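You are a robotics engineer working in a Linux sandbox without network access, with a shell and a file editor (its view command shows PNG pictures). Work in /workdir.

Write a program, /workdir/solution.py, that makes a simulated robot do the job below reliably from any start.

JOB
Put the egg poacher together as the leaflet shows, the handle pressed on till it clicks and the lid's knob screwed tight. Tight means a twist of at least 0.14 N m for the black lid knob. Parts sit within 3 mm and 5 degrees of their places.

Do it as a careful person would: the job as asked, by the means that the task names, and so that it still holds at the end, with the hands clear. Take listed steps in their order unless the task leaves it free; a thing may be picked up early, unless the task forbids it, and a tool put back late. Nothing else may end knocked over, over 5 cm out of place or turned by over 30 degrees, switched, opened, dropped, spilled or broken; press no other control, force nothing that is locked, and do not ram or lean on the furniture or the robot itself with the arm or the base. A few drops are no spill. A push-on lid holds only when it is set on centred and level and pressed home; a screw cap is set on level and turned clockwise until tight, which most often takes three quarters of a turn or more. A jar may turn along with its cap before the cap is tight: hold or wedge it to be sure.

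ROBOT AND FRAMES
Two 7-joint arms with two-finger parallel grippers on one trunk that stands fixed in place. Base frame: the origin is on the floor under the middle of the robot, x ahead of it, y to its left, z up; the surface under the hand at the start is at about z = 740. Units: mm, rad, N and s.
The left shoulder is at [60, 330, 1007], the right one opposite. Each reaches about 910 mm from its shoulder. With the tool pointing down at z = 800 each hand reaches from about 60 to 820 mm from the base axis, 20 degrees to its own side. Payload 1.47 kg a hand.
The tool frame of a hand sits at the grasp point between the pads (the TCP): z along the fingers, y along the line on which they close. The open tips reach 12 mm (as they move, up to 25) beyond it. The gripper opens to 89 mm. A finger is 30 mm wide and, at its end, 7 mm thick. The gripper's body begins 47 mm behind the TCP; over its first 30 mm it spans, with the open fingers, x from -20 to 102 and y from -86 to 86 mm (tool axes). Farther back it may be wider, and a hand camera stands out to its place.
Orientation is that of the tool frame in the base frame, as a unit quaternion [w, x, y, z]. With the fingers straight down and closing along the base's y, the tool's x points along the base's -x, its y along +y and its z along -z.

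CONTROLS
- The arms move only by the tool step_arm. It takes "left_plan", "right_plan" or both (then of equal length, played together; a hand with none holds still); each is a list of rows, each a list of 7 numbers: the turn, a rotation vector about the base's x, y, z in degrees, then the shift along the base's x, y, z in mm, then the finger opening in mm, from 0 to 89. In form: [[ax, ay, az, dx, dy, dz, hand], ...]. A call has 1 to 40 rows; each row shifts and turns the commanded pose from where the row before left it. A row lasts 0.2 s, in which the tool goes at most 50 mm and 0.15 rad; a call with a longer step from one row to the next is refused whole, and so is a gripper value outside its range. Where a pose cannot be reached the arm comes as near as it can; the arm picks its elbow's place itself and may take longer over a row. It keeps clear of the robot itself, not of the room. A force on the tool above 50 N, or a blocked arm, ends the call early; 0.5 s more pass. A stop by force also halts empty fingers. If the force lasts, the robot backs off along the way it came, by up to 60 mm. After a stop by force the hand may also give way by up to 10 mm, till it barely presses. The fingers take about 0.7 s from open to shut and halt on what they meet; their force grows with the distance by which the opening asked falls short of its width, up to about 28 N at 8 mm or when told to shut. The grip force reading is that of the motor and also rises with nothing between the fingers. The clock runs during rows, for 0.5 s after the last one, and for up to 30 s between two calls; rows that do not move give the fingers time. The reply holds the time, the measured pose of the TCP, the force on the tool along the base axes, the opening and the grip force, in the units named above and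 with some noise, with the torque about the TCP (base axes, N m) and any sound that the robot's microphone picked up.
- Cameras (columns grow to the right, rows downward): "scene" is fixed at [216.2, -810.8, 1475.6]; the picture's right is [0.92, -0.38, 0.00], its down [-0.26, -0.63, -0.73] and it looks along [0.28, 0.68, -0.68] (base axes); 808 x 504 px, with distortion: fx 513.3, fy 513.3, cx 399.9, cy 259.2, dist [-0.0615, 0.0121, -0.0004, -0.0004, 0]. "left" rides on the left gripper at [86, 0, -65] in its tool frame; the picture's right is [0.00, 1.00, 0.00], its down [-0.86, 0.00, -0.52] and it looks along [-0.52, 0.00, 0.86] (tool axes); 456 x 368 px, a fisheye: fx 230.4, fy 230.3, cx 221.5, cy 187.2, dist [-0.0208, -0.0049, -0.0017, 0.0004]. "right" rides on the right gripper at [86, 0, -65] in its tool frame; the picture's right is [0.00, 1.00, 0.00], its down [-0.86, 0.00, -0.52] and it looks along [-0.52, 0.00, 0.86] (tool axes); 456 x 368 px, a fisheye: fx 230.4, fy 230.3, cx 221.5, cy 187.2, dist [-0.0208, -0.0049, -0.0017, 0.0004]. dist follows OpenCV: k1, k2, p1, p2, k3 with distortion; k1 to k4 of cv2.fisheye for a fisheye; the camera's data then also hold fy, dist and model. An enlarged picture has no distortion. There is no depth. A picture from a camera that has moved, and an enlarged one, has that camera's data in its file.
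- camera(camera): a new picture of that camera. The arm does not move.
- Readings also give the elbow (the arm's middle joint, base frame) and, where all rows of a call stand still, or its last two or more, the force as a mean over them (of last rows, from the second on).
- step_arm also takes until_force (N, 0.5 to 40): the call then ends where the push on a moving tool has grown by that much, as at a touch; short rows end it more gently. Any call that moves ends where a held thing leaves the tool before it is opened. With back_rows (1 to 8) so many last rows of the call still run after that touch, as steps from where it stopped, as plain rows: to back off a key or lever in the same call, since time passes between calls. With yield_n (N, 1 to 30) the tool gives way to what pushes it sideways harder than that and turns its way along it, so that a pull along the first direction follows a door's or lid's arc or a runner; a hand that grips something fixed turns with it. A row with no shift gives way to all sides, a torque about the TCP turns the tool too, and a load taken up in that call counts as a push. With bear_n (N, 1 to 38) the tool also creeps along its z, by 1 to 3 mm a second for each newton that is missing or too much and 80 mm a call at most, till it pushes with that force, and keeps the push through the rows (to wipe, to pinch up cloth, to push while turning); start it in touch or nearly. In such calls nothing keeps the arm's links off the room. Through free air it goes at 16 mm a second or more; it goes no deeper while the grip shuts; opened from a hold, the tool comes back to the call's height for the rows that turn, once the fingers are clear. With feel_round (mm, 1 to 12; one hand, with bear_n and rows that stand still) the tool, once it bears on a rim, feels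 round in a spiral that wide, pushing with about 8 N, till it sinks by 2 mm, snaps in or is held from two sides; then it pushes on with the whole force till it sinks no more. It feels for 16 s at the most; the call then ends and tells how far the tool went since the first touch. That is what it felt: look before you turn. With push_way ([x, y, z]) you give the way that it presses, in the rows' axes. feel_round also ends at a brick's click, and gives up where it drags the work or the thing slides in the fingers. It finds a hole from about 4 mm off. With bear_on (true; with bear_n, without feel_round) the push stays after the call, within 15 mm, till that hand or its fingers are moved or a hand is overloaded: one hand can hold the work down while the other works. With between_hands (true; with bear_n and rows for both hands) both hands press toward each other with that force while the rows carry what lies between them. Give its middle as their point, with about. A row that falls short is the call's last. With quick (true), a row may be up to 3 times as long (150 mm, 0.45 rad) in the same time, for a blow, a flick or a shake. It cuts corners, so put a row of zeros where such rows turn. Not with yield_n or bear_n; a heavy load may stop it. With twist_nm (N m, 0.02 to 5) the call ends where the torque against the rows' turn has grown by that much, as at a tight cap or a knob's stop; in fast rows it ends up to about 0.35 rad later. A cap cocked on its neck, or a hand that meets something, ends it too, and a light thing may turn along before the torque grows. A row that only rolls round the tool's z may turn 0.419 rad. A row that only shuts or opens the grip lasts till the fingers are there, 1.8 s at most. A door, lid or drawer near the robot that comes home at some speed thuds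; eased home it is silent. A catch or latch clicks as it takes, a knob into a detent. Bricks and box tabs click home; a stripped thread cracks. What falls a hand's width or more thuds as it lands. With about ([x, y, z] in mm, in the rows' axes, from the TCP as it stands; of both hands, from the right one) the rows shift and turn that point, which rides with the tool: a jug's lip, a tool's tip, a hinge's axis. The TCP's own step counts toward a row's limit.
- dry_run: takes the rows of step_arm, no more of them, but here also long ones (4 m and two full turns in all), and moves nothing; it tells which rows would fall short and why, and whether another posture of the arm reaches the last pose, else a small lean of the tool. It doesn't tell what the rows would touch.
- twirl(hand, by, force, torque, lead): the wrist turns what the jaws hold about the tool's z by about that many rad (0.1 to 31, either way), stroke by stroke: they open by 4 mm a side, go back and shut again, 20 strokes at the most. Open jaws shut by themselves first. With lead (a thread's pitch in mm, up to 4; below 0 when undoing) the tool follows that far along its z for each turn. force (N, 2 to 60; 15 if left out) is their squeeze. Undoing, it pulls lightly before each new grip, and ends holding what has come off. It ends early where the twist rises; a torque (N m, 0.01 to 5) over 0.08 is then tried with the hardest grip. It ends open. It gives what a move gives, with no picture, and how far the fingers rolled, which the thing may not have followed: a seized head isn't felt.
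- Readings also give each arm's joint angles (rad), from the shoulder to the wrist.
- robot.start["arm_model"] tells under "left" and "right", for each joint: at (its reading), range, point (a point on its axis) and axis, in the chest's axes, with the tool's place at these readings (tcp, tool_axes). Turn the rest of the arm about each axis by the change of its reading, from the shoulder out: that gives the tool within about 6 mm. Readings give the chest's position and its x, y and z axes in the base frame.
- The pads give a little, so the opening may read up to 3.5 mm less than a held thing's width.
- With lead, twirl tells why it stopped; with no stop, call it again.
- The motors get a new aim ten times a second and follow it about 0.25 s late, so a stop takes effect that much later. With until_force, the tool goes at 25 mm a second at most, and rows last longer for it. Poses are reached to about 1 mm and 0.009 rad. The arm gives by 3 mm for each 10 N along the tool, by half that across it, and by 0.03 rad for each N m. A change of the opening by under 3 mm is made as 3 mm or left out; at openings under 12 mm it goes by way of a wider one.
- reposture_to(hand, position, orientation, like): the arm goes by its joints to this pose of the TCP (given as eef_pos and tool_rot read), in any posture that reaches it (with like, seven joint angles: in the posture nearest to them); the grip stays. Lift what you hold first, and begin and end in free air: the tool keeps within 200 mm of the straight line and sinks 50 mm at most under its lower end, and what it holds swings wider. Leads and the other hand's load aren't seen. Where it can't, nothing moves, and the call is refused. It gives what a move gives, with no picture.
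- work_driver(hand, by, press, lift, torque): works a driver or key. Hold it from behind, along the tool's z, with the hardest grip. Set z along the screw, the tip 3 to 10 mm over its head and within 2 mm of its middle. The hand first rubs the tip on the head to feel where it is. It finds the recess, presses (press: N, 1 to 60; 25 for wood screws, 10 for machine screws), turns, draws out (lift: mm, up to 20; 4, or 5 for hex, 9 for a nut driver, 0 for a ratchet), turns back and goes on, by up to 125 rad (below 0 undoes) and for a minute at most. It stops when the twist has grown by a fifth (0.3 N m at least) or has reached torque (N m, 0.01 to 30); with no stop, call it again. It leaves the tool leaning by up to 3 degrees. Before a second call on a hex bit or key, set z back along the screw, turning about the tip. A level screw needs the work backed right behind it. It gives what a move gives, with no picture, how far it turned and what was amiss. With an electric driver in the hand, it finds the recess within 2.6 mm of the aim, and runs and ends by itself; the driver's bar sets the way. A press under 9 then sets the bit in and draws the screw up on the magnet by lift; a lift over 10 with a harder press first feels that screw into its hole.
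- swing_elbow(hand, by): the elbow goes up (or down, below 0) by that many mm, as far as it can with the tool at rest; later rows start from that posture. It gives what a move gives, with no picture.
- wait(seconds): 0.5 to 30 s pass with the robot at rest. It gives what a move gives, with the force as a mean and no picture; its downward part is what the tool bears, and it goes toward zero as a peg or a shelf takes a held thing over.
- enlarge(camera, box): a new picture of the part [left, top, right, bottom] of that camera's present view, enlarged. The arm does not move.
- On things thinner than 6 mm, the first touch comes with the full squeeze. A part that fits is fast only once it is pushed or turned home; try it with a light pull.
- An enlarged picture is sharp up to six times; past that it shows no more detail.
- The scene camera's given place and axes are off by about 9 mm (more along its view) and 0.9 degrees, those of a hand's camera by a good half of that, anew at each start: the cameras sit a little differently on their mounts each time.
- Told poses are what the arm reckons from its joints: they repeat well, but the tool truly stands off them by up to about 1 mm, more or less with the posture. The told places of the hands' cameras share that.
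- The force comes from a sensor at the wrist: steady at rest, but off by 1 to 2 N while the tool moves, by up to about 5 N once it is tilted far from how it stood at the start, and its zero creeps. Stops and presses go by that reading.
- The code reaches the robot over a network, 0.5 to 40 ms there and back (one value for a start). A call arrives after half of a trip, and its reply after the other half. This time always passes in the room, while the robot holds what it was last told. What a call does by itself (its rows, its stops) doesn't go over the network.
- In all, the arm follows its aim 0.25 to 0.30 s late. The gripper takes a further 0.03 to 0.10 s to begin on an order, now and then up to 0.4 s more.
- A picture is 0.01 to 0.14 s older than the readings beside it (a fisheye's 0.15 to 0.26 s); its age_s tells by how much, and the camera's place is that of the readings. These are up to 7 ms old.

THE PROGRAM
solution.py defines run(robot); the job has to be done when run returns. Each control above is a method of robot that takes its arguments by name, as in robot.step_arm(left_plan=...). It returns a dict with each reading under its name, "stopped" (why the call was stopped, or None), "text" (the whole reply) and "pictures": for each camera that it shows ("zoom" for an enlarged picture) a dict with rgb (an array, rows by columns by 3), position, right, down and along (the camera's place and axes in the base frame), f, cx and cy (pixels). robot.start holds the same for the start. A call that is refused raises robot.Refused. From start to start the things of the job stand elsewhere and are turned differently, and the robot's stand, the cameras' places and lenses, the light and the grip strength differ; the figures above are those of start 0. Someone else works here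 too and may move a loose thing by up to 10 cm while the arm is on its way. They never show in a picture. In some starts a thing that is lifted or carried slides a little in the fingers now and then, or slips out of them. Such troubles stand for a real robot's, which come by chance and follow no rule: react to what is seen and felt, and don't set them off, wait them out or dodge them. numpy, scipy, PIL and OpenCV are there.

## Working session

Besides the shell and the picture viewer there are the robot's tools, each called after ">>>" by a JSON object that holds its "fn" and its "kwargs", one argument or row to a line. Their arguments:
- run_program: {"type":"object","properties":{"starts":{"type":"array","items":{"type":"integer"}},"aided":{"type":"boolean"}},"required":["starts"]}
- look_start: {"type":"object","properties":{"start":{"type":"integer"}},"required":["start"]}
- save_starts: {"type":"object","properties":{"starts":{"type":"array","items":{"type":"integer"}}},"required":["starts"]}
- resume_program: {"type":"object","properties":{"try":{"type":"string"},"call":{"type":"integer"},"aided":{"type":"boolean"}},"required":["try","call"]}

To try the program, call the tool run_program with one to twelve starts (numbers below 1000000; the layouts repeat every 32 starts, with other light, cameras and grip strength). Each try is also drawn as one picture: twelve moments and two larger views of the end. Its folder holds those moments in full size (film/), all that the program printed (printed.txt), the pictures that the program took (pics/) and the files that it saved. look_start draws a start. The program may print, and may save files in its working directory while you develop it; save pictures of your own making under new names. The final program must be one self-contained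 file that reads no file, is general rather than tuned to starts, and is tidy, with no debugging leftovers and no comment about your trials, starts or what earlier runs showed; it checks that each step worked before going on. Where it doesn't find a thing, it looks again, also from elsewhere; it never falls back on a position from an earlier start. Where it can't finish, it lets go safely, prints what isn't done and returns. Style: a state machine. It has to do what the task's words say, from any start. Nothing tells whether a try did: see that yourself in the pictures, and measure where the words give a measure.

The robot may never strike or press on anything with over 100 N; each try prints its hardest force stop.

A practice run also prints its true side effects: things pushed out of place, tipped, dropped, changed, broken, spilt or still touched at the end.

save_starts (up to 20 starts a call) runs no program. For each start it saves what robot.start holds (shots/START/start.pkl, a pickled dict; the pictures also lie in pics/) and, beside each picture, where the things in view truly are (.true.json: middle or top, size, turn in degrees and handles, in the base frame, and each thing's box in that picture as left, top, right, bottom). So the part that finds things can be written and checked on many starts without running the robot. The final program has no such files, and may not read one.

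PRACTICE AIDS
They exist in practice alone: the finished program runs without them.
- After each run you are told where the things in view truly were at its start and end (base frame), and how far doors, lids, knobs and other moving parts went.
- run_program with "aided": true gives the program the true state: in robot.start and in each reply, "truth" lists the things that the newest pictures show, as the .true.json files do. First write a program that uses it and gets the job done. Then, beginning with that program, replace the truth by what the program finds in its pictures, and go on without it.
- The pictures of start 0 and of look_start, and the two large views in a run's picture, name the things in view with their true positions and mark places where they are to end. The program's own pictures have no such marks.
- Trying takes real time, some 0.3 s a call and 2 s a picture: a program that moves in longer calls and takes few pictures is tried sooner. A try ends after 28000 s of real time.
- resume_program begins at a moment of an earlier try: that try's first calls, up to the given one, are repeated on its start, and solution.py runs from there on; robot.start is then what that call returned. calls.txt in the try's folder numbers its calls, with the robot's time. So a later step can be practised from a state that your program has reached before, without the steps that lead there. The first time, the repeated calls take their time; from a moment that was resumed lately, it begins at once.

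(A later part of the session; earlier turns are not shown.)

```bash
cd /workdir; ls; wc -l src/*.py; cat src/a_geometry.py
```

```text
__pycache__
dev
pics
runs
shots
solution.py
src
start0
  200 src/a_geometry.py
  422 src/b_vision.py
  210 src/c_hand.py
  131 src/d_scene.py
   54 src/e_motion.py
  189 src/f_eyes.py
  167 src/g_plan.py
  415 src/h_job.py
 1788 total
"""Puts the egg poacher together: handle, rack, four cups, lid and knob.

Lengths are in mm, angles in degrees, forces in N. A pose is a 4x4 matrix, in the base frame
unless said otherwise. Parts are found with the hand cameras: first roughly, on a map of the
table, then exactly, by fitting their outlines in close pictures.
"""
from contextlib import suppress
from dataclasses import dataclass, replace
from enum import Enum, auto
from functools import lru_cache
from itertools import product

import cv2
import numpy as np
from scipy.ndimage import gaussian_filter1d, map_coordinates, maximum_filter1d
from scipy.spatial.transform import Rotation


class Trouble(Exception):
    """A step did not go as it should."""


# ---------------------------------------------------------------------------------- poses

def pose_of(position=(0, 0, 0), turn=(0, 0, 0)):
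    """The pose with this position and rotation vector."""
    pose = np.eye(4)
    pose[:3, :3] = cv2.Rodrigues(np.radians(np.asarray(turn, float)))[0]
    pose[:3, 3] = position
    return pose


def upright(x=0, y=0, z=0, yaw=0):
    return pose_of((x, y, z), (0, 0, yaw))


def shifted(pose, x=0, y=0, z=0):
    return pose_of((x, y, z)) @ pose


def apply(pose, points):
    return np.asarray(points, float) @ pose[:3, :3].T + pose[:3, 3]


def inverse(pose):
    return np.linalg.inv(pose)


def yaw_of(pose):
    return np.degrees(np.arctan2(pose[1, 0], pose[0, 0]))


def tilt_of(pose):
    return np.degrees(np.arccos(np.clip(abs(pose[2, 2]), 0, 1)))


def turn_between(start, goal):
    return Rotation.from_matrix(goal[:3, :3] @ start[:3, :3].T).as_rotvec(degrees=True)


def apart(a, b):
    """The distance and the angle between two poses."""
    return np.linalg.norm(a[:3, 3] - b[:3, 3]), np.linalg.norm(turn_between(a, b))


def heading(angle):
    return np.array([np.cos(np.radians(angle)), np.sin(np.radians(angle))])


def bearing(vector):
    return np.degrees(np.arctan2(vector[1], vector[0]))


def wrap(angle, period=360):
    return (angle + period / 2) % period - period / 2


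# --------------------------------------------------------------------------------- shapes

@dataclass
class Solid:
    """A convex piece of a part, and how its outline shows in a picture."""
    points: np.ndarray
    edge: str           # a key of EDGE_STRENGTH
    layer: int = 0      # it hides the outlines of its own layer and of lower ones
    opaque: bool = True

    def moved(self, pose, layer):
        return replace(self, points=apply(pose, self.points), layer=layer)


def lathe(*profile, centre=(0, 0), count=72):
    """Points on rings, each given as (radius, height)."""
    x, y = heading(np.arange(count) * 360 / count)
    return np.vstack([np.column_stack([centre[0] + r * x, centre[1] + r * y, np.full(count, z)])
                      for r, z in profile])


def bar(ends, widths, heights, corners=(0, 0)):
    """Points on a bar along x, with a width and a corner radius at each end."""
    points = []
    for x, width, radius, way in zip(ends, widths, corners, (-1, 1)):
        for (c, s), side, z in product(heading(np.linspace(0, 90, 5)).T, (-1, 1), heights):
            points.append((x + way * radius * (c - 1), side * (width / 2 + radius * (s - 1)), z))
    return np.array(points)


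@dataclass(eq=False)
class Kind:
    """A kind of part. Its origin lies at its foot; x points along its bracket, tail or tab."""
    name: str
    solids: list
    blocks: list        # the room it takes: (from x, to x, radius, top)
    symmetry: float     # the turn after which it looks the same; 0 if it is round
    count: int = 1
    width: float = 0    # between the fingers
    grip_z: float = 0   # height at which the fingers hold it
    tip_z: float = 0    # height of the fingertips then
    floor_z: float = 0  # the lowest that a corner of a leaning finger may come
    opening: float = 0  # of the fingers before and after the grip
    pitches: tuple = () # leans of the hand with which it can be seated


TABLE_Z = 740.0
PAN_RADIUS, PAN_RIM, PAN_FLOOR = 101.5, 64, 4.5
LUG_RADIUS, BRACKET_TOP, LUG_TOP = 130, 50, 62.5
HANDLE_TOP, HANDLE_MIDDLE, HOLE_CIRCLE, LID_BOSS, STUD_TOP = 18, 68.7, 54.1, 42, 53.5
RACK_SEAT, CUP_SEAT, LID_SEAT, CUP_FLANGE = 41, 20, 57, 26.5
HOLE_BEARINGS = (45, 135, 225, 315)

PAN = Kind("pan", [
    Solid(lathe((PAN_RADIUS, PAN_RIM), count=144), "steel", layer=1),
    Solid(bar((100, 148.6), (26, 26), [BRACKET_TOP - 0.3]), "steel"),
], [(0, 0, PAN_RADIUS, PAN_RIM), (100, 136, 14, LUG_TOP)], 360)

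HANDLE = Kind("handle", [
    Solid(bar((-17.95, 22.05), (26, 26), (0, HANDLE_TOP), (5, 5)), "black"),
    Solid(bar((20, 110.6), (21, 28), (0, HANDLE_TOP)), "black"),
    Solid(bar((110.6, 155.4), (28, 24.5), (0, HANDLE_TOP), (0, 5)), "black"),
], [(-6, 143, 15, HANDLE_TOP)], 360,
    width=26, grip_z=10, tip_z=3.5, floor_z=2, opening=56, pitches=(0, 8, -8, 16, -16, 24))

RACK = Kind("rack", [
    Solid(lathe((94.6, 2), count=144), "steel", opaque=False),
    *[Solid(lathe((32.3, 2), centre=HOLE_CIRCLE * heading(a)), "hole", opaque=False) for a in HOLE_BEARINGS],
    Solid(lathe((8, 2), (8, 30), (6, 32), count=36), "dark", layer=1),
], [(0, 0, 94.6, 2), (0, 0, 8, 32)], 90,
    width=16, grip_z=18, tip_z=6, floor_z=4.5, opening=46, pitches=(0, 8, -8, 16))

CUP = Kind("cup", [
    Solid(lathe((36, 25), (36, 27)), "black"),
    Solid(lathe((19, 0.5), (22.8, 3), (26.8, 9), (30.15, 17), (31.5, 25)), "black"),
    Solid(lathe((30, 27)), "dark", layer=1, opaque=False),
    Solid(np.array([(x, side * y, z) for x in (32.5, 35) for side in (-1, 1)
                    for y, z in ((9, 27), (9, 40.3), (8.1, 42.4), (6, 43.3))]), "tab", layer=2),
], [(0, 0, 36, 43.3)], 360, count=4,
    width=72, grip_z=26, tip_z=20, floor_z=9, opening=89, pitches=(0, 8, -8))

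LID = Kind("lid", [
    Solid(lathe((102.1, 9.4), count=144), "steel", opaque=False),
    Solid(lathe((12.5, LID_BOSS), count=48), "steel", opaque=False),
], [(0, 0, 102.1, 12), (0, 0, 60, 30), (0, 0, 13, STUD_TOP)], 0,
    width=26, grip_z=37, tip_z=31.5, floor_z=30.5, opening=56, pitches=(0, 8, -8, 14))

KNOB = Kind("knob", [
    Solid(lathe((12.5, 0), (12.5, 12), count=48), "black"),
    Solid(lathe((12.5, 12), (19, 18), (19, 25.6), (18.1, 27.1), (16, 28), count=48), "black"),
], [(0, 0, 19, 28)], 0,
    width=38, grip_z=22, tip_z=12, floor_z=4, opening=66, pitches=(0,))

PARTS = (LID, RACK, HANDLE, CUP, KNOB)

LEAFLET_HALF, LEAFLET_LEAN, LEAFLET_TOP, LEAFLET_DEPTH = 210, 32, 270, 190


def fingertip(opening):
    """How far the fingertips reach beyond the TCP; they swing on 55 mm links."""
    return np.sqrt(55 ** 2 - (opening / 2 - 9.035) ** 2) - 29.74


def gripper_boxes(opening):
    """The gripper as boxes in the tool frame: ((x, x), (y, y), (z, z))."""
    tip, inner = fingertip(opening), opening / 2
    boxes = [((-20, 20), (-55, 55), (-77, -47))]
    for side in (-1, 1):
        boxes += [((-15, 15), (side * inner, side * (inner + 7)), (tip - 15, tip)),
                  ((-16, 16), (side * inner, side * (inner + 14)), (tip - 55, tip - 15)),
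                  ((-19, 19), (side * inner, side * (inner + 26)), (-50, tip - 36)),
                  ((-19, 19), (side * inner / 2, side * min(inner + 48, 86)), (-70, tip - 53))]
    return boxes


@lru_cache
def gripper_points(opening):
    """Points all over the gripper, its camera and the wrist, in the tool frame."""
    boxes = gripper_boxes(opening) + [((66, 104), (-22, 22), (-90, -46)),
                                      ((-40, 60), (-60, 60), (-150, -85)),
                                      ((-80, 50), (-50, 50), (-250, -150))]
    return np.array([point for box in boxes for point in product(
        *[np.linspace(a, b, 2 + int(abs(b - a) // 25)) for a, b in box])])
```

```bash
cd /workdir; cat src/b_vision.py
```

```text
# ------------------------------------------------------------------------------- pictures

class Camera:
    """What has been learnt about one hand's camera."""

    def __init__(self):
        self.mount = np.eye(4)      # its true pose in the frame that it is told to have
        self.calibrated = False


class View:
    """One picture of a hand's camera, with the geometry to read it."""

    def __init__(self, picture, camera, tool, opening):
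        self.camera, self.tool = camera, tool
        rgb = np.asarray(picture["rgb"], np.float32)
        self.channels = {"light": rgb.mean(2),
                         "green": rgb[..., 1] - (rgb[..., 0] + rgb[..., 2]) / 2}
        u, _, vt = np.linalg.svd(np.array([picture[k] for k in ("right", "down", "along")]).T)
        self.told = pose_of(picture["position"])
        self.told[:3, :3] = u @ vt
        self.focal = np.array([picture["f"], picture.get("fy", picture["f"])], float)
        self.centre = np.array([picture["cx"], picture["cy"]], float)
        self.fisheye = picture["dist"] if picture.get("model") == "fisheye" else None
        self.clear = np.zeros(rgb.shape[:2], np.uint8)
        self.clear[4:-4, 4:-4] = 1
        if self.fisheye is not None:
            rows, columns = np.indices(self.clear.shape)
            self.clear[np.hypot(columns - self.centre[0], rows - self.centre[1])
                       > 1.02 * self.focal[0]] = 0
        for box in gripper_boxes(opening):
            self.hide(apply(tool, list(product(*box))), 2 if camera.calibrated else 7)

    @property
    def eye(self):
        return (self.told @ self.camera.mount)[:3, 3]

    def pixels(self, points, mount=None):
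        frame = self.told @ (self.camera.mount if mount is None else mount)
        local = (points - frame[:3, 3]) @ frame[:3, :3]
        if self.fisheye is None:
            scale = 1 / np.maximum(local[..., 2], 1)
        else:
            radius = np.hypot(local[..., 0], local[..., 1]) + 1e-9
            angle = np.arctan2(radius, local[..., 2])
            bend = np.polyval([*self.fisheye[::-1], 1], np.minimum(angle, 1.3) ** 2)
            scale = angle * bend / radius
        return self.centre + self.focal * local[..., :2] * scale[..., None]

    def outline(self, points, step):
        """Evenly spaced points on the outline of a convex solid, and the way it runs there."""
        rays = points - self.eye
        middle = rays.mean(0) / np.linalg.norm(rays.mean(0))
        across = np.linalg.svd(middle[None])[2][1:]
        if np.dot(np.cross(*across), middle) < 0:
            across = across[::-1]
        flat = rays @ across.T / np.maximum(rays @ middle, 1)[:, None]
        corners = points[cv2.convexHull(flat.astype(np.float32), returnPoints=False)[:, 0]]
        sides = np.roll(corners, -1, 0) - corners
        lengths = np.linalg.norm(sides, axis=1) + 1e-9
        ends = np.cumsum(lengths)
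        along = np.arange(step / 2, ends[-1], step)
        side = np.searchsorted(ends, along)
        ways = sides[side] / lengths[side, None]
        return corners[side] + ways * (along - ends[side] + lengths[side])[:, None], ways

    def silhouette(self, points, margin=0):
        """The mask of the pixels that a convex solid covers."""
        mask = np.zeros_like(self.clear)
        border = np.clip(self.pixels(self.outline(points, 1.5)[0]), -5000, 5000)
        polygon = [np.round(border * 8).astype(np.int32)]
        cv2.fillPoly(mask, polygon, 1, shift=3)
        width = 2 + 2 * margin * self.focal[0] / np.linalg.norm(points.mean(0) - self.eye)
        cv2.polylines(mask, polygon, True, 1, int(width), shift=3)
        return mask

    def hide(self, points, margin):
        """Leaves what a convex solid covers out of all later measurements."""
        self.clear &= 1 - self.silhouette(points, margin)


def lookup(mask, pixels):
    return map_coordinates(mask, [pixels[:, 1], pixels[:, 0]], order=0) > 0


# -------------------------------------------------------------------------- outline fitting

EDGE_CONTRAST = {"light": 0.2, "green": 0.04}   # slope of a clear edge, per pixel and brightness
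EDGE_STRENGTH = {       # from the rise of both channels on the way out of a solid
    "steel": lambda light, green: green,
    "hole": lambda light, green: -green,
    "dark": lambda light, green: 1.5 * light,
    "black": lambda light, green: light + green / 2,
    "tab": lambda light, green: 1.5 * abs(light) + green / 2,
    "any": lambda light, green: 1.5 * abs(light),
}
FAINTEST_EDGE = 0.3


class Edges:
    """Points on a part's outline in one view, and the edge strength across it at each."""

    def __init__(self, view, solids, pose, reach):
        self.view = view
        placed = [apply(pose, solid.points) for solid in solids]
        masks = [view.silhouette(points, 0.3) if solid.opaque else None
                 for solid, points in zip(solids, placed)]
        samples = []
        for index, solid in enumerate(solids):
            points, ways = view.outline(placed[index], 0.5 + np.ptp(solid.points, axis=0).max() / 50)
            free = view.clear.copy()
            for other, mask in enumerate(masks):
                if other != index and mask is not None and solids[other].layer >= solid.layer:
                    free &= 1 - mask
            seen = lookup(free, view.pixels(points))
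            samples.append((points[seen], ways[seen], np.full(seen.sum(), index)))
        points, ways, self.solid = (np.concatenate(column) for column in zip(*samples))
        self.points = apply(inverse(pose), points)
        self.pixels = view.pixels(points)
        along = view.pixels(points + 0.1 * ways) - self.pixels
        along /= np.linalg.norm(along, axis=1, keepdims=True) + 1e-12
        self.normals = np.column_stack([along[:, 1], -along[:, 0]])
        self.scale = view.focal[0] / np.linalg.norm(points - view.eye, axis=1)     # pixels a mm
        self.half = int(2 * (reach * self.scale.max(initial=0) + 1.5))
        self.strength = self.profiles(solids, along)

    def profiles(self, solids, along):
        """The edge strength along each normal, in steps of half a pixel."""
        steps = np.arange(-self.half - 6, self.half + 7) / 2
        grid = (self.pixels[:, None, None] + steps[:, None, None] * self.normals[:, None, None]
                + np.arange(-1.5, 2)[:, None] * along[:, None, None])

        samples = {name: map_coordinates(channel, [grid[..., 1], grid[..., 0]], order=1, mode="nearest").mean(2)
                   for name, channel in self.view.channels.items()}
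        level = samples["light"].mean(1, keepdims=True) + 20
        light, green = (2 * gaussian_filter1d(samples[name], 2, axis=1, order=1) / level / contrast
                        for name, contrast in EDGE_CONTRAST.items())
        strength = np.zeros_like(light)
        for index, solid in enumerate(solids):
            rows = self.solid == index
            strength[rows] = EDGE_STRENGTH[solid.edge](light[rows], green[rows])
        return strength[:, 6:-6]

    def offsets(self, pose, mount=None):
        """How far each point moves along its normal if the part has this pose."""
        moved = self.view.pixels(apply(pose, self.points), mount) - self.pixels
        return (moved * self.normals).sum(1) / self.scale

    def peaks(self):
        """The offset of the strongest edge on each normal, and whether there is one."""
        best = self.strength[:, 1:-1].argmax(1) + 1
        before, top, after = (self.strength[np.arange(len(best)), best + k] for k in (-1, 0, 1))
        between = np.clip(0.5 * (before - after) / np.minimum(before - 2 * top + after, -1e-6), -1, 1)
        found = (top > FAINTEST_EDGE) & (top >= before) & (top >= after)
        return (best + between - self.half) / 2 / self.scale, found

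    def support(self, offsets, slack):
        """For each row of offsets, the sum of the edge strength within slack of them."""
        if not len(self.points):
            return np.zeros(len(offsets))
        near = maximum_filter1d(self.strength, 1 + 2 * int(2 * slack * self.scale.mean()), axis=1)
        near = np.tanh(np.maximum(near, 0) ** 2 * 2)
        index = np.clip(np.round(2 * offsets * self.scale).astype(int) + self.half, 0, 2 * self.half)
        return near[np.arange(len(self.points)), index].sum(1)


@dataclass
class Fit:
    pose: np.ndarray
    matched: int        # outline points that lie on an edge in the pictures
    visible: int

    @property
    def quality(self):
        return self.matched / max(self.visible, 20)


def nudged(pose, change, pivot):
    """The pose after a shift and a turn, given in a frame that rides with it."""
    return pose @ pivot @ pose_of(change[:3], change[3:6]) @ inverse(pivot)


def solve(misses, spread, start, tolerance):
    """Robust least squares; spread tells how far each unknown may stray from zero."""
    free = np.flatnonzero(spread)
    values = np.array(start, float)
    for _ in range(6):
        miss = misses(values)
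        slopes = np.column_stack([(misses(values + 0.01 * np.eye(len(values))[k]) - miss) / 0.01
                                  for k in free])
        weights = 1 / (1 + (miss / tolerance) ** 2) ** 2 / tolerance ** 2 / 8
        prior = 1 / np.asarray(spread, float)[free] ** 2
        values[free] -= np.linalg.solve(slopes.T @ (slopes * weights[:, None]) + np.diag(prior),
                                        slopes.T @ (miss * weights) + prior * values[free])
    return values


def sweep(views, solids, pose, ranges, pivot):
    """Tries all changes within ranges (three shifts, three turns) for the best outline."""
    free = np.flatnonzero(ranges)
    size = max(np.linalg.norm(apply(inverse(pivot), solid.points), axis=1).max() for solid in solids)
    levers = np.array([1, 1, 1, *[np.radians(size)] * 3])
    extents = np.asarray(ranges) * levers
    step = max(0.6, (np.prod(2 * extents[free]) / 5000) ** (1 / len(free)))
    counts = np.ceil(extents[free] / step).astype(int)
    changes = np.array(list(product(*[np.linspace(-ranges[k], ranges[k], 2 * count + 1)
                                      for k, count in zip(free, counts)])))
    score = np.zeros(len(changes))
    for view in views:
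        edges = Edges(view, solids, pose, np.linalg.norm(extents))
        slopes = np.array([edges.offsets(nudged(pose, np.eye(6)[k], pivot)) for k in free])
        score += edges.support(changes @ slopes, step * 0.6)
    best = np.zeros(6)
    best[free] = changes[score.argmax()]
    return best


def fit_outline(views, solids, pose, ranges, spread, pivot=np.eye(4)):
    """Fits a part's pose to the views: a sweep over ranges, then least squares on the edges."""
    change = sweep(views, solids, pose, ranges, pivot) if np.any(ranges) else np.zeros(6)
    for reach in (2.5, 1.2, 0.6):
        edges = [Edges(view, solids, nudged(pose, change, pivot), reach) for view in views]
        peaks = [each.peaks() for each in edges]

        def misses(values):
            trial = nudged(pose, values, pivot)
            return np.concatenate([(each.offsets(trial) - offset)[found]
                                   for each, (offset, found) in zip(edges, peaks)])

        change = solve(misses, spread, change, reach / 2 + 0.2)
    pose = nudged(pose, change, pivot)
    matched = sum((found & (abs(each.offsets(pose) - offset) < 0.35 + 0.8 / each.scale)).sum()
                  for each, (offset, found) in zip(edges, peaks))
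    return Fit(pose, int(matched), sum(len(each.points) for each in edges))


def fit_standing(views, kind, pose, reach, turn=0, solids=None):
    """Fits a part that stands upright at a known height."""
    spread = (20, 20, 0.5, 0, 0, 20 if kind.symmetry else 0)
    return fit_outline(views, solids or kind.solids, pose,
                       (reach, reach, 0, 0, 0, turn if kind.symmetry else 0), spread)


def find_tab(view, pose):
    """The cup's pose, turned to where its tab shows beyond its flange."""
    flange, tab = CUP.solids[0], replace(CUP.solids[-1], edge="black", layer=0)

    def support(yaw):
        edges = Edges(view, [flange, tab], pose @ upright(yaw=yaw), 0.8)
        edges.strength[edges.solid == 0] = 0
        return edges.support(np.zeros((1, len(edges.points))), 0.8)[0]

    return pose @ upright(yaw=max(range(0, 360, 3), key=support))


def calibrate(views, kind, pose):
    """Finds how the camera sits on its mount, from views of one part from several sides.

    Gives the share of the outline that is then matched in the worst view.
    """
    camera = views[0].camera
    fits = [fit_outline([view], kind.solids, pose, (24, 24, 12, 0, 0, 0),
                        (30, 30, 15, 1, 1, 10 if kind.symmetry else 0)) for view in views]
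    poses, mount = [each.pose for each in fits], camera.mount
    spread = [30, 30, 1, 0.1, 0.1, 10 if kind.symmetry else 0, 8, 8, 8, 1.5, 1.5, 1.5]
    values = np.zeros(12)
    for reach, tolerance in ((1.2, 20), (2.5, 1), (1.2, 0.5), (0.8, 0.4)):
        edges = [Edges(view, kind.solids, seen, reach) for view, seen in zip(views, poses)]
        peaks = [each.peaks() for each in edges]

        def misses(trial):
            part, lens = pose @ pose_of(trial[:3], trial[3:6]), mount @ pose_of(trial[6:9], trial[9:])
            return np.concatenate([(each.offsets(part, lens) - offset)[found]
                                   for each, (offset, found) in zip(edges, peaks)])

        values = solve(misses, np.multiply(spread, max(1, tolerance)), values, tolerance)
        camera.mount = mount @ pose_of(values[6:9], values[9:])
        poses = [pose @ pose_of(values[:3], values[3:6])] * len(views)
    matched = [(found & (abs(each.offsets(poses[0]) - offset) < 0.8)).mean()
               for each, (offset, found) in zip(edges, peaks)]
    return min(matched)


# ------------------------------------------------------------------------------ table map

CELL = 2.5
MAP_X, MAP_Y = np.meshgrid(np.arange(100, 1200, CELL), np.arange(-850, 850, CELL), indexing="ij")


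def ring(low, high):
    return lambda u, v: (np.hypot(u, v) >= low) & (np.hypot(u, v) <= high)


def holes(radius):
    offset = HOLE_CIRCLE / np.sqrt(2)
    return lambda u, v: np.hypot(abs(u) - offset, abs(v) - offset) < radius


def shaft(margin):
    return lambda u, v: (abs(u) < 86 + margin) & (abs(v) < 12 + margin)


PATTERNS = {    # height, half size, where the part is, where bare table is, turns to try
    PAN: (PAN_RIM, 120, ring(0, 100), ring(104, 118)),
    LID: (10, 120, ring(93, 101), lambda u, v: ring(60, 86)(u, v) | ring(107, 118)(u, v)),
    RACK: (2, 110, lambda u, v: ring(14, 93)(u, v) & ~holes(34)(u, v),
           lambda u, v: holes(29)(u, v) | ring(98, 108)(u, v), range(0, 90, 5)),
    HANDLE: (10, 110, shaft(0), lambda u, v: shaft(18)(u, v) & ~shaft(6)(u, v), range(0, 180, 4)),
    CUP: (24, 55, ring(0, 34), ring(39, 52)),
    KNOB: (20, 35, ring(0, 17), ring(23, 34)),
}


class TableMap:
    """Wide views of the table, laid over each other on level planes, to find things roughly."""

    def __init__(self, views):
        self.views, self.places = views, {}
        self.clear = [view.clear.copy() for view in views]
        self.covered = [self.classify(view) for view in views]
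        bare = (self.layer(0, unseen=1) < 0.4).astype(np.uint8)
        bare = cv2.morphologyEx(bare, cv2.MORPH_OPEN, np.ones((25, 25), np.uint8))
        patches = [contour for contour in cv2.findContours(bare, cv2.RETR_EXTERNAL, cv2.CHAIN_APPROX_SIMPLE)[0]
                   if cv2.contourArea(contour) > (150 / CELL) ** 2]
        if not patches:
            raise Trouble("the table is not in view")
        corners = cv2.boxPoints(cv2.minAreaRect(np.vstack(patches)))
        self.corners = corners[:, ::-1] * CELL + [MAP_X[0, 0], MAP_Y[0, 0]]
        self.on_table = cv2.erode(cv2.fillConvexPoly(0 * bare, corners.astype(np.int32), 1),
                                  np.ones((9, 9), np.uint8))

    def classify(self, view):
        """For each pixel, how unlike the green table it looks."""
        light, green = (cv2.GaussianBlur(view.channels[name], (0, 0), 0.8) for name in ("light", "green"))
        green = green / (light + 10)
        pixels = self.place(view, 0)[0][::4, ::4].reshape(-1, 2)
        pixels = pixels[lookup(view.clear, pixels)].astype(int)
        greens, lights = green[pixels[:, 1], pixels[:, 0]], light[pixels[:, 1], pixels[:, 0]]
        greenest = greens > np.percentile(greens, 70)
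        dark = (0.5 - light / np.median(lights[greenest])) / 0.15
        grey = (np.median(greens[greenest]) - green - 0.055) / 0.06
        return np.clip(np.maximum(dark, grey), 0, 1)

    def place(self, view, height):
        """Where the cells at a height lie in a view, and how well it sees them."""
        if (view, height) not in self.places:
            cells = np.dstack([MAP_X, MAP_Y, np.full_like(MAP_X, TABLE_Z + height)])
            rays = view.eye - cells
            weights = 1e4 * rays[..., 2] ** 2 / (rays ** 2).sum(2) ** 2
            self.places[view, height] = view.pixels(cells).astype(np.float32), weights.astype(np.float32)
        return self.places[view, height]

    def layer(self, height, unseen=0):
        """How surely something covers each cell of the plane at that height."""
        total, weight = 1e-6 * unseen, 1e-6
        for view, clear, covered in zip(self.views, self.clear, self.covered):
            pixels, weights = self.place(view, height)
            weights = weights * cv2.remap(clear, pixels, None, cv2.INTER_NEAREST)
            total = total + weights * cv2.remap(covered, pixels, None, cv2.INTER_LINEAR)
            weight = weight + weights
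        return (total / weight).astype(np.float32)

    def erase(self, points, margin=5):
        """Takes a thing that has been found out of the views."""
        for view, clear in zip(self.views, self.clear):
            clear &= 1 - view.silhouette(points, margin)

    def match(self, layer, size, inside, outside, yaws=(0,)):
        """The best place for a pattern, and its score: the cover inside less that outside."""
        cells = np.arange(-(size // CELL), size // CELL + 1) * CELL
        best = -1, None
        for yaw in yaws:
            (c, s), x, y = heading(yaw), cells[:, None], cells[None, :]
            u, v = c * x + s * y, c * y - s * x
            plus, minus = inside(u, v), outside(u, v)
            score = cv2.filter2D(layer, -1, (plus / plus.sum() - minus / minus.sum()).astype(np.float32))
            cell = np.unravel_index((score * self.on_table).argmax(), score.shape)
            if score[cell] > best[0]:
                best = score[cell], upright(MAP_X[cell], MAP_Y[cell], TABLE_Z, yaw)
        return best

    def find_leaflet(self):
        """The pose of the middle of the leaflet's lower edge, x pointing into it."""
        score, pose = self.match(
            self.layer(0) * self.on_table, 250, lambda u, v: (abs(u - 30) < 30) & (abs(v) < LEAFLET_HALF),
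            lambda u, v: (abs(u) < 30) & (abs(v) < LEAFLET_HALF + 30) & ((u < 0) | (abs(v) > LEAFLET_HALF)),
            range(-44, 45, 2))
        if score < 0.55:
            return None
        top = LEAFLET_TOP * np.tan(np.radians(LEAFLET_LEAN))
        self.erase(apply(pose, [(x, side * LEAFLET_HALF, z) for side in (-1, 1)
                                for x, z in ((0, 0), (top, LEAFLET_TOP), (LEAFLET_DEPTH, 0))]), 12)
        return pose

    def find(self, kind):
        """The pose of the clearest part of this kind that is not found yet, or None."""
        height, *pattern = PATTERNS[kind]
        score, pose = self.match(np.maximum(self.layer(height), 1 - self.on_table), *pattern)
        if score < (0.3 if kind is LID else 0.6):
            return None
        if kind is PAN:
            pose = pose @ upright(yaw=self.bracket_yaw(pose))
            self.erase(apply(pose, lathe((PAN_RADIUS, PAN_RIM), (85, 0))))
        if kind is HANDLE:
            pose = pose @ upright(-HANDLE_MIDDLE)
        if kind is CUP:
            self.erase(apply(pose, lathe((36, 43), (36, 25), (22, 0))))
        for solid in kind.solids:
            self.erase(apply(pose, solid.points))
        return pose

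    def bracket_yaw(self, pose):
        """The way in which a narrow thing sticks out from the pan's rim."""
        layer = self.layer(BRACKET_TOP)

        def mean(yaw, offsets):
            cells = apply(pose @ upright(yaw=yaw), list(product(range(112, 146, 3), offsets, [0])))
            return map_coordinates(layer, ((cells[:, :2] - [MAP_X[0, 0], MAP_Y[0, 0]]) / CELL).T, order=1).mean()

        return max(range(360), key=lambda yaw: mean(yaw, (-10, -5, 0, 5, 10)) - mean(yaw, (-22, -17, 17, 22)))
```

```bash
cd /workdir; cat src/c_hand.py src/d_scene.py src/e_motion.py
```

```text
# ---------------------------------------------------------------------------------- hands

FINGERS_DOWN = np.diag([1.0, -1.0, -1.0, 1.0])
EYE_IN_TOOL = np.array([86.0, 0.0, -65.0])
UPPER_ARM, FOREARM, FOREARM_DROOP, WRIST_OFFSET, WRIST_BEHIND_TCP = 298, 351, 13, 76, 247
LONGEST_STRETCH, WIDEST_TWIST, ROW_TURN = 640, 162, 8


def tool_pose(position, facing, pitch=0):
    """Fingers down, the camera on the side of `facing`; pitch swings the fingers to that side."""
    return upright(*position, facing) @ FINGERS_DOWN @ pose_of(turn=(0, pitch, 0))


class Hand:
    """One arm with its gripper and camera."""

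    def __init__(self, robot, name, readings):
        self.robot, self.name, self.readings = robot, name, readings
        self.side = 1 if name == "left" else -1
        self.shoulder = np.array([60, 330 * self.side, 1007])
        self.home = self.join([470, 370 * self.side, 1030, 0, 0, 0, 0])
        self.camera = Camera()
        self.asked_opening = 89
        self.load = None        # the part in the fingers
        self.held = None        # its pose in the tool frame
        self.heard_snap = False

    def read(self, key):
        return np.array(self.readings[f"{self.name}_{key}"], float)

    @property
    def pose(self):
        w, x, y, z = self.read("tool_rot")
        pose = pose_of(self.read("eef_pos"))
        pose[:3, :3] = Rotation.from_quat([x, y, z, w]).as_matrix()
        return pose

    @property
    def opening(self):
        return float(self.read("opening"))

    # What the arm can reach.

    def to_wrist(self, tool):
        """The way from the shoulder to the point of the tool's axis that lies at the wrist."""
        return tool[:3, 3] - WRIST_BEHIND_TCP * tool[:3, 2] - self.shoulder

    def stretch(self, tool):
        """How far the arm has to stretch from the shoulder to the wrist."""
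        way = self.to_wrist(tool)
        along = way @ tool[:3, 2]
        return np.hypot(along, np.linalg.norm(way - along * tool[:3, 2]) - WRIST_OFFSET)

    def posture(self, tool):
        """How steeply the upper arm rises, and how far the tool is bent from the forearm."""
        way, stretch = self.to_wrist(tool), self.stretch(tool)
        ahead, aside, up = upright(yaw=bearing(way))[:3, :3].T @ tool[:3, 2]
        slope = np.arctan2(way[2] - WRIST_OFFSET * ahead, np.hypot(*way[:2]) + WRIST_OFFSET * up)
        at_shoulder, at_wrist = (np.arccos((near ** 2 + stretch ** 2 - far ** 2) / (2 * near * stretch))
                                 for near, far in ((UPPER_ARM, FOREARM), (FOREARM, UPPER_ARM)))
        bend = slope - at_wrist - np.arctan2(up, ahead) + abs(aside) / 2
        return np.degrees(slope + at_shoulder), np.degrees(bend) - FOREARM_DROOP

    def split(self, tool):
        """Position, lean and twist. The twist is zero midway between the last joint's stops."""
        axis = np.array([tool[1, 2], -tool[0, 2], 0])
        lean = axis / (np.linalg.norm(axis) + 1e-12) * tilt_of(tool)
        facing = yaw_of(pose_of(turn=-lean) @ tool)
        return np.array([*tool[:3, 3], *lean, wrap(facing - bearing(self.to_wrist(tool)))])

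    def join(self, values):
        leaning = pose_of(values[:3], values[3:6])
        azimuth = bearing(self.to_wrist(leaning @ FINGERS_DOWN))
        return leaning @ upright(yaw=azimuth + values[6]) @ FINGERS_DOWN

    def twist(self, tool):
        return self.split(tool)[6]

    def strain(self, tool):
        """The cost of a pose: zero at ease, infinite out of reach."""
        stretch = self.stretch(tool)
        if not 210 < stretch < LONGEST_STRETCH:
            return np.inf
        twist, (rise, bend) = abs(self.twist(tool)), self.posture(tool)
        if twist > WIDEST_TWIST or bend < 14:
            return np.inf
        return (max(0, stretch - 605) / 10 + max(0, twist - 120) / 15
                + max(0, 24 - bend) / 4 + max(0, rise - 100) / 8)

    def within_reach(self, tool):
        """The pose, drawn toward the shoulder as far as the arm's length asks."""
        while self.stretch(tool) > LONGEST_STRETCH:
            way = self.to_wrist(tool)
            tool = shifted(tool, *(-4 * way / np.linalg.norm(way)))
        return tool

    # Moves.

    def call(self, control, **arguments):
        """Runs a control. True if a touch or a twist that was asked for ended it."""
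        reply = getattr(self.robot, control)(**arguments)
        self.readings.update(reply)
        self.heard_snap |= "snap" in str(reply.get("heard"))
        if reply["stopped"] and "asked" not in reply["stopped"]:
            raise Trouble(reply["stopped"])
        return bool(reply["stopped"])

    def play(self, rows, **options):
        """Runs rows of turn and shift. True if a touch or a twist that was asked for ended them."""
        rows = [[*map(float, row), float(self.asked_opening)] for row in rows]
        return any(self.call("step_arm", **{f"{self.name}_plan": rows[first:first + 40]}, **options)
                   for first in range(0, len(rows), 40))

    def follow(self, poses, rest=0, **options):
        poses = [self.pose, *poses]
        rows = [[*turn_between(a, b), *(b[:3, 3] - a[:3, 3])] for a, b in zip(poses, poses[1:])]
        return self.play(rows + [[0] * 6] * rest, **options)

    def path(self, goals, speed):
        """The poses, one for each row, on straight legs through the goals."""
        here, poses = self.split(self.pose), []
        last_joint = self.side * np.degrees(self.read("joint angles")[6])
        here[6] = last_joint + wrap(here[6] - last_joint)
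        for goal in goals:
            there = self.split(goal)
            there[6] = min(there[6], there[6] - 360, there[6] + 360,
                           key=lambda twist: abs(twist - here[6]) + 100 * max(0, abs(twist) - 172))
            count = max(1, int(np.ceil(np.linalg.norm(there[:3] - here[:3]) / speed)))
            while True:
                leg = [self.join(values) for values in np.linspace(here, there, count + 1)]
                widest = max(apart(a, b)[1] for a, b in zip(leg, leg[1:]))
                if widest <= ROW_TURN:
                    break
                count = max(count + 1, int(count * widest / ROW_TURN))
            poses += [self.within_reach(pose) for pose in leg[1:-1]] + leg[-1:]
            here = there
        return poses

    def move(self, *goals, speed=35):
        """Moves through free air and comes to rest."""
        for _ in range(2):
            poses = self.path(goals, speed)
            for first in range(0, len(poses), 12):
                self.raise_elbow()
                self.follow(poses[first:first + 12], rest=2 if first + 12 >= len(poses) else 0)
            distance, angle = apart(self.pose, goals[-1])
            if distance < 2.5 and angle < 1.5:
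                return
            goals = goals[-1:]
        raise Trouble(f"the {self.name} hand did not get to its goal")

    def settle(self, goal):
        """Moves to a goal that is near, more exactly."""
        for _ in range(4):
            self.follow(self.path([goal], 10), rest=1)
            if apart(self.pose, goal)[0] < 0.3:
                return

    def raise_elbow(self):
        """Brings the elbow back up if it has wandered to the side, where the walls are."""
        elbow = (self.read("elbow") - self.shoulder)[:2]
        aside = abs(elbow @ heading(bearing(self.to_wrist(self.pose)) + 90))
        if aside > (35 if elbow[1] * self.side > 70 else 80):
            self.call("swing_elbow", hand=self.name, by=100)

    def lower(self, goal, beyond=0, force=4):
        """Sinks to the goal and beyond it, slowly at the end. True if it met something."""
        above = self.pose[2, 3] - goal[2, 3]
        heights = [*np.arange(above, 7, -4), *np.arange(min(above, 6), -beyond, -1), -beyond]
        return self.follow([shifted(goal, z=height) for height in heights], until_force=force)

    def rise(self, height, speed=10):
        self.follow(self.path([self.within_reach(shifted(self.pose, z=height))], speed))

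    def grip(self, opening):
        if opening != self.asked_opening:
            self.asked_opening = opening
            self.play([[0] * 6])

    # Pictures.

    def view(self, picture):
        return View(picture, self.camera, self.pose, self.opening)

    def look(self, points=None, margin=0):
        """A new picture; an enlarged one if the points with their margin fill a part of the view."""
        if points is not None:
            wide = self.view(self.lens())
            pixels = wide.pixels(points)
            pixels = pixels[(abs(pixels - wide.centre) < wide.centre).all(1)]
            pad = 6 + margin * wide.focal[0] / np.linalg.norm(points - wide.eye, axis=1).min()
            if len(pixels) and np.ptp(pixels, axis=0).max() + 2 * pad < 290:
                half = max(38, np.ptp(pixels, axis=0).max() / 2 + pad)
                middle = (pixels.min(0) + pixels.max(0)) / 2
                limit = np.array(wide.clear.shape[::-1]) - 1
                box = [*np.maximum(middle - half, 0), *np.minimum(middle + half, limit)]
                reply = self.robot.enlarge(camera=self.name, box=[int(edge) for edge in box])
                return self.view(reply["pictures"]["zoom"])
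        return self.view(self.robot.camera(camera=self.name)["pictures"][self.name])

    def lens(self):
        """A picture like the first one, with the camera's place of now."""
        first = self.robot.start["pictures"][self.name]
        right, down, along = [0, 1, 0], [-0.856, 0, -0.517], [-0.517, 0, 0.856]
        turn = self.pose[:3, :3]
        return {**first, "position": apply(self.pose, EYE_IN_TOOL),
                "right": turn @ right, "down": turn @ down, "along": turn @ along}


# ---------------------------------------------------------------------------------- scene

@dataclass(eq=False)
class Part:
    kind: Kind
    pose: np.ndarray

    @property
    def points(self):
        return apply(self.pose, np.vstack([solid.points for solid in self.kind.solids]))

    @property
    def middle(self):
        return self.points.min(0) / 2 + self.points.max(0) / 2

    @property
    def top(self):
        return self.pose[2, 3] + max(block[3] for block in self.kind.blocks)

    @property
    def on_table(self):
        return self.pose[2, 3] < TABLE_Z + 10

    def blocks(self):
        return [(*apply(self.pose, [(start, 0, top), (end, 0, top)]), radius)
                for start, end, radius, top in self.kind.blocks]

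    def gap(self, others):
        """The level distance to the nearest of other parts; below zero if one overhangs it."""
        return min([beside(np.linspace(start, end, 12), block).min() - radius
                    for start, end, radius in self.blocks()
                    for other in others for block in other.blocks()], default=np.inf)


def beside(points, block):
    """The level distance from each point to a block's side."""
    start, end, radius = block
    way, offsets = (end - start)[:2], points[:, :2] - start[:2]
    share = np.clip(offsets @ way / max(way @ way, 1e-9), 0, 1)
    return np.linalg.norm(offsets - share[:, None] * way, axis=1) - radius


SEATS = {       # where the parts belong, in the pan's frame
    HANDLE: [upright(LUG_RADIUS, 0, BRACKET_TOP)],
    RACK: [upright(z=RACK_SEAT, yaw=yaw) for yaw in range(0, 360, 90)],
    CUP: [upright(*HOLE_CIRCLE * heading(yaw), CUP_SEAT, yaw) for yaw in HOLE_BEARINGS],
    LID: [upright(z=LID_SEAT, yaw=yaw) for yaw in range(0, 360, 30)],
    KNOB: [upright(z=LID_SEAT + LID_BOSS, yaw=yaw) for yaw in range(0, 360, 30)],
}


class Scene:
    """Where things are believed to be."""

    def __init__(self):
        self.corners = None     # of the table
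        self.leaflet = None
        self.pan = None
        self.loose = []
        self.seated = []        # parts on the pan, posed in the pan's frame

    def assembly(self):
        if self.pan is None:
            return []
        return [self.pan] + [Part(part.kind, self.pan.pose @ part.pose) for part in self.seated]

    def others(self, part):
        return [other for other in self.loose if other is not part]

    def obstacles(self, part):
        """What the fingers must keep off when they take the part."""
        return self.others(part) + (self.assembly() if part.on_table else [])

    def of(self, kind):
        return [part for part in self.loose if part.kind is kind]

    def unchecked(self):
        """The parts that lie on the pan but are not known to sit right."""
        return [part for part in self.loose if not part.on_table]

    def mounted(self, kind):
        return next(part for part in self.assembly() if part.kind is kind)

    def missing(self, kind):
        """How many parts of the kind are not on the pan yet."""
        return kind.count - sum(part.kind is kind for part in self.seated)

    def seats(self, kind):
        """The free places for a part of the kind."""
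        return [self.pan.pose @ seat for seat in SEATS[kind] if not any(
            part.kind is kind and apart(part.pose, seat)[0] < 20 for part in self.seated)]

    def nearest_seat(self, part):
        return min(self.seats(part.kind), key=lambda seat: sum(apart(seat, part.pose) * np.array([10, 1])))

    def seat(self, part):
        self.loose.remove(part)
        self.seated.append(Part(part.kind, inverse(self.pan.pose) @ part.pose))

    def handle_room(self):
        """The handle as it will stick out from the pan."""
        return Part(HANDLE, self.pan.pose @ SEATS[HANDLE][0])

    def inside_table(self, points):
        middle = self.corners.mean(0)
        sides = self.corners[1:3] - self.corners[0:2]
        lengths = np.linalg.norm(sides, axis=1)
        return (lengths / 2 - abs((points[:, :2] - middle) @ sides.T / lengths)).min(1)

    def from_walls(self, points):
        """Walls may stand at the table's far edge and at its sides."""
        if self.corners is None:
            return np.full(len(points), np.inf)
        ahead = np.maximum(points, [self.corners[:, 0].min() + 300, -np.inf, -np.inf])
        return self.inside_table(ahead) + 20

    def from_leaflet(self, points):
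        if self.leaflet is None:
            return np.full(len(points), np.inf)
        x, y, z = apply(inverse(self.leaflet), points).T
        c, s = heading(LEAFLET_LEAN)
        return np.max([abs(y) - LEAFLET_HALF, z * s - x * c, -x, z - LEAFLET_TOP], axis=0) - 6

    def clearance(self, points, parts=()):
        """How far the points stay from the parts, the leaflet and the walls."""
        gaps = [self.from_walls(points), self.from_leaflet(points)]
        gaps += [np.maximum(beside(points, block), points[:, 2] - block[0][2])
                 for part in parts for block in part.blocks()]
        return np.min(gaps)


# --------------------------------------------------------------------------------- travel

LOWEST_TRAVEL = TABLE_Z + 62


class Motion:
    """Takes one hand at a time over the table, clear of what stands on it."""

    def __init__(self, scene, hands):
        self.scene, self.hands = scene, hands

    def body(self, hand, tool):
        """Points on the hand and its load, with the tool at this pose."""
        points = gripper_points(round(hand.opening))
        if hand.load:
            points = np.vstack([points, Part(hand.load.kind, hand.held).points[::3]])
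        return apply(tool, points)

    def room(self, hand, tool):
        points = self.body(hand, tool)
        parts = self.scene.assembly() + self.scene.others(hand.load)
        return min(self.scene.clearance(points, parts), points[:, 2].min() - LOWEST_TRAVEL + 25)

    def lifted(self, hand, tool, height):
        return hand.within_reach(shifted(tool, z=max(0, height - self.body(hand, tool)[:, 2].min())))

    def cross(self, hand, goal):
        """Goes up, across and down, as low as is safe; by way of a nearer point if need be."""
        best = -np.inf, None
        for drawn_in, rise in product((0, 90, 180), (0, 25, 70, 100)):
            route = [self.lifted(hand, end, LOWEST_TRAVEL + rise) for end in (hand.pose, goal)]
            if drawn_in:
                route[1:1] = [shifted(end, x=-min(drawn_in, max(0, end[0, 3] - 480))) for end in route]
            across = hand.path(route, 30)[len(hand.path(route[:1], 30)):]
            room = min(self.room(hand, tool) for tool in across)
            if room > best[0] + 2:
                best = room, route
            if room > 18:
                break
        if best[0] < 0:
            raise Trouble(f"no free way for the {hand.name} hand")
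        hand.move(*best[1], goal)

    def park(self, hand):
        if apart(hand.pose, hand.home)[0] > 5:
            self.cross(hand, hand.home)

    def travel(self, hand, goal):
        for other in self.hands:
            if other is not hand:
                self.park(other)
        self.cross(hand, goal)
```

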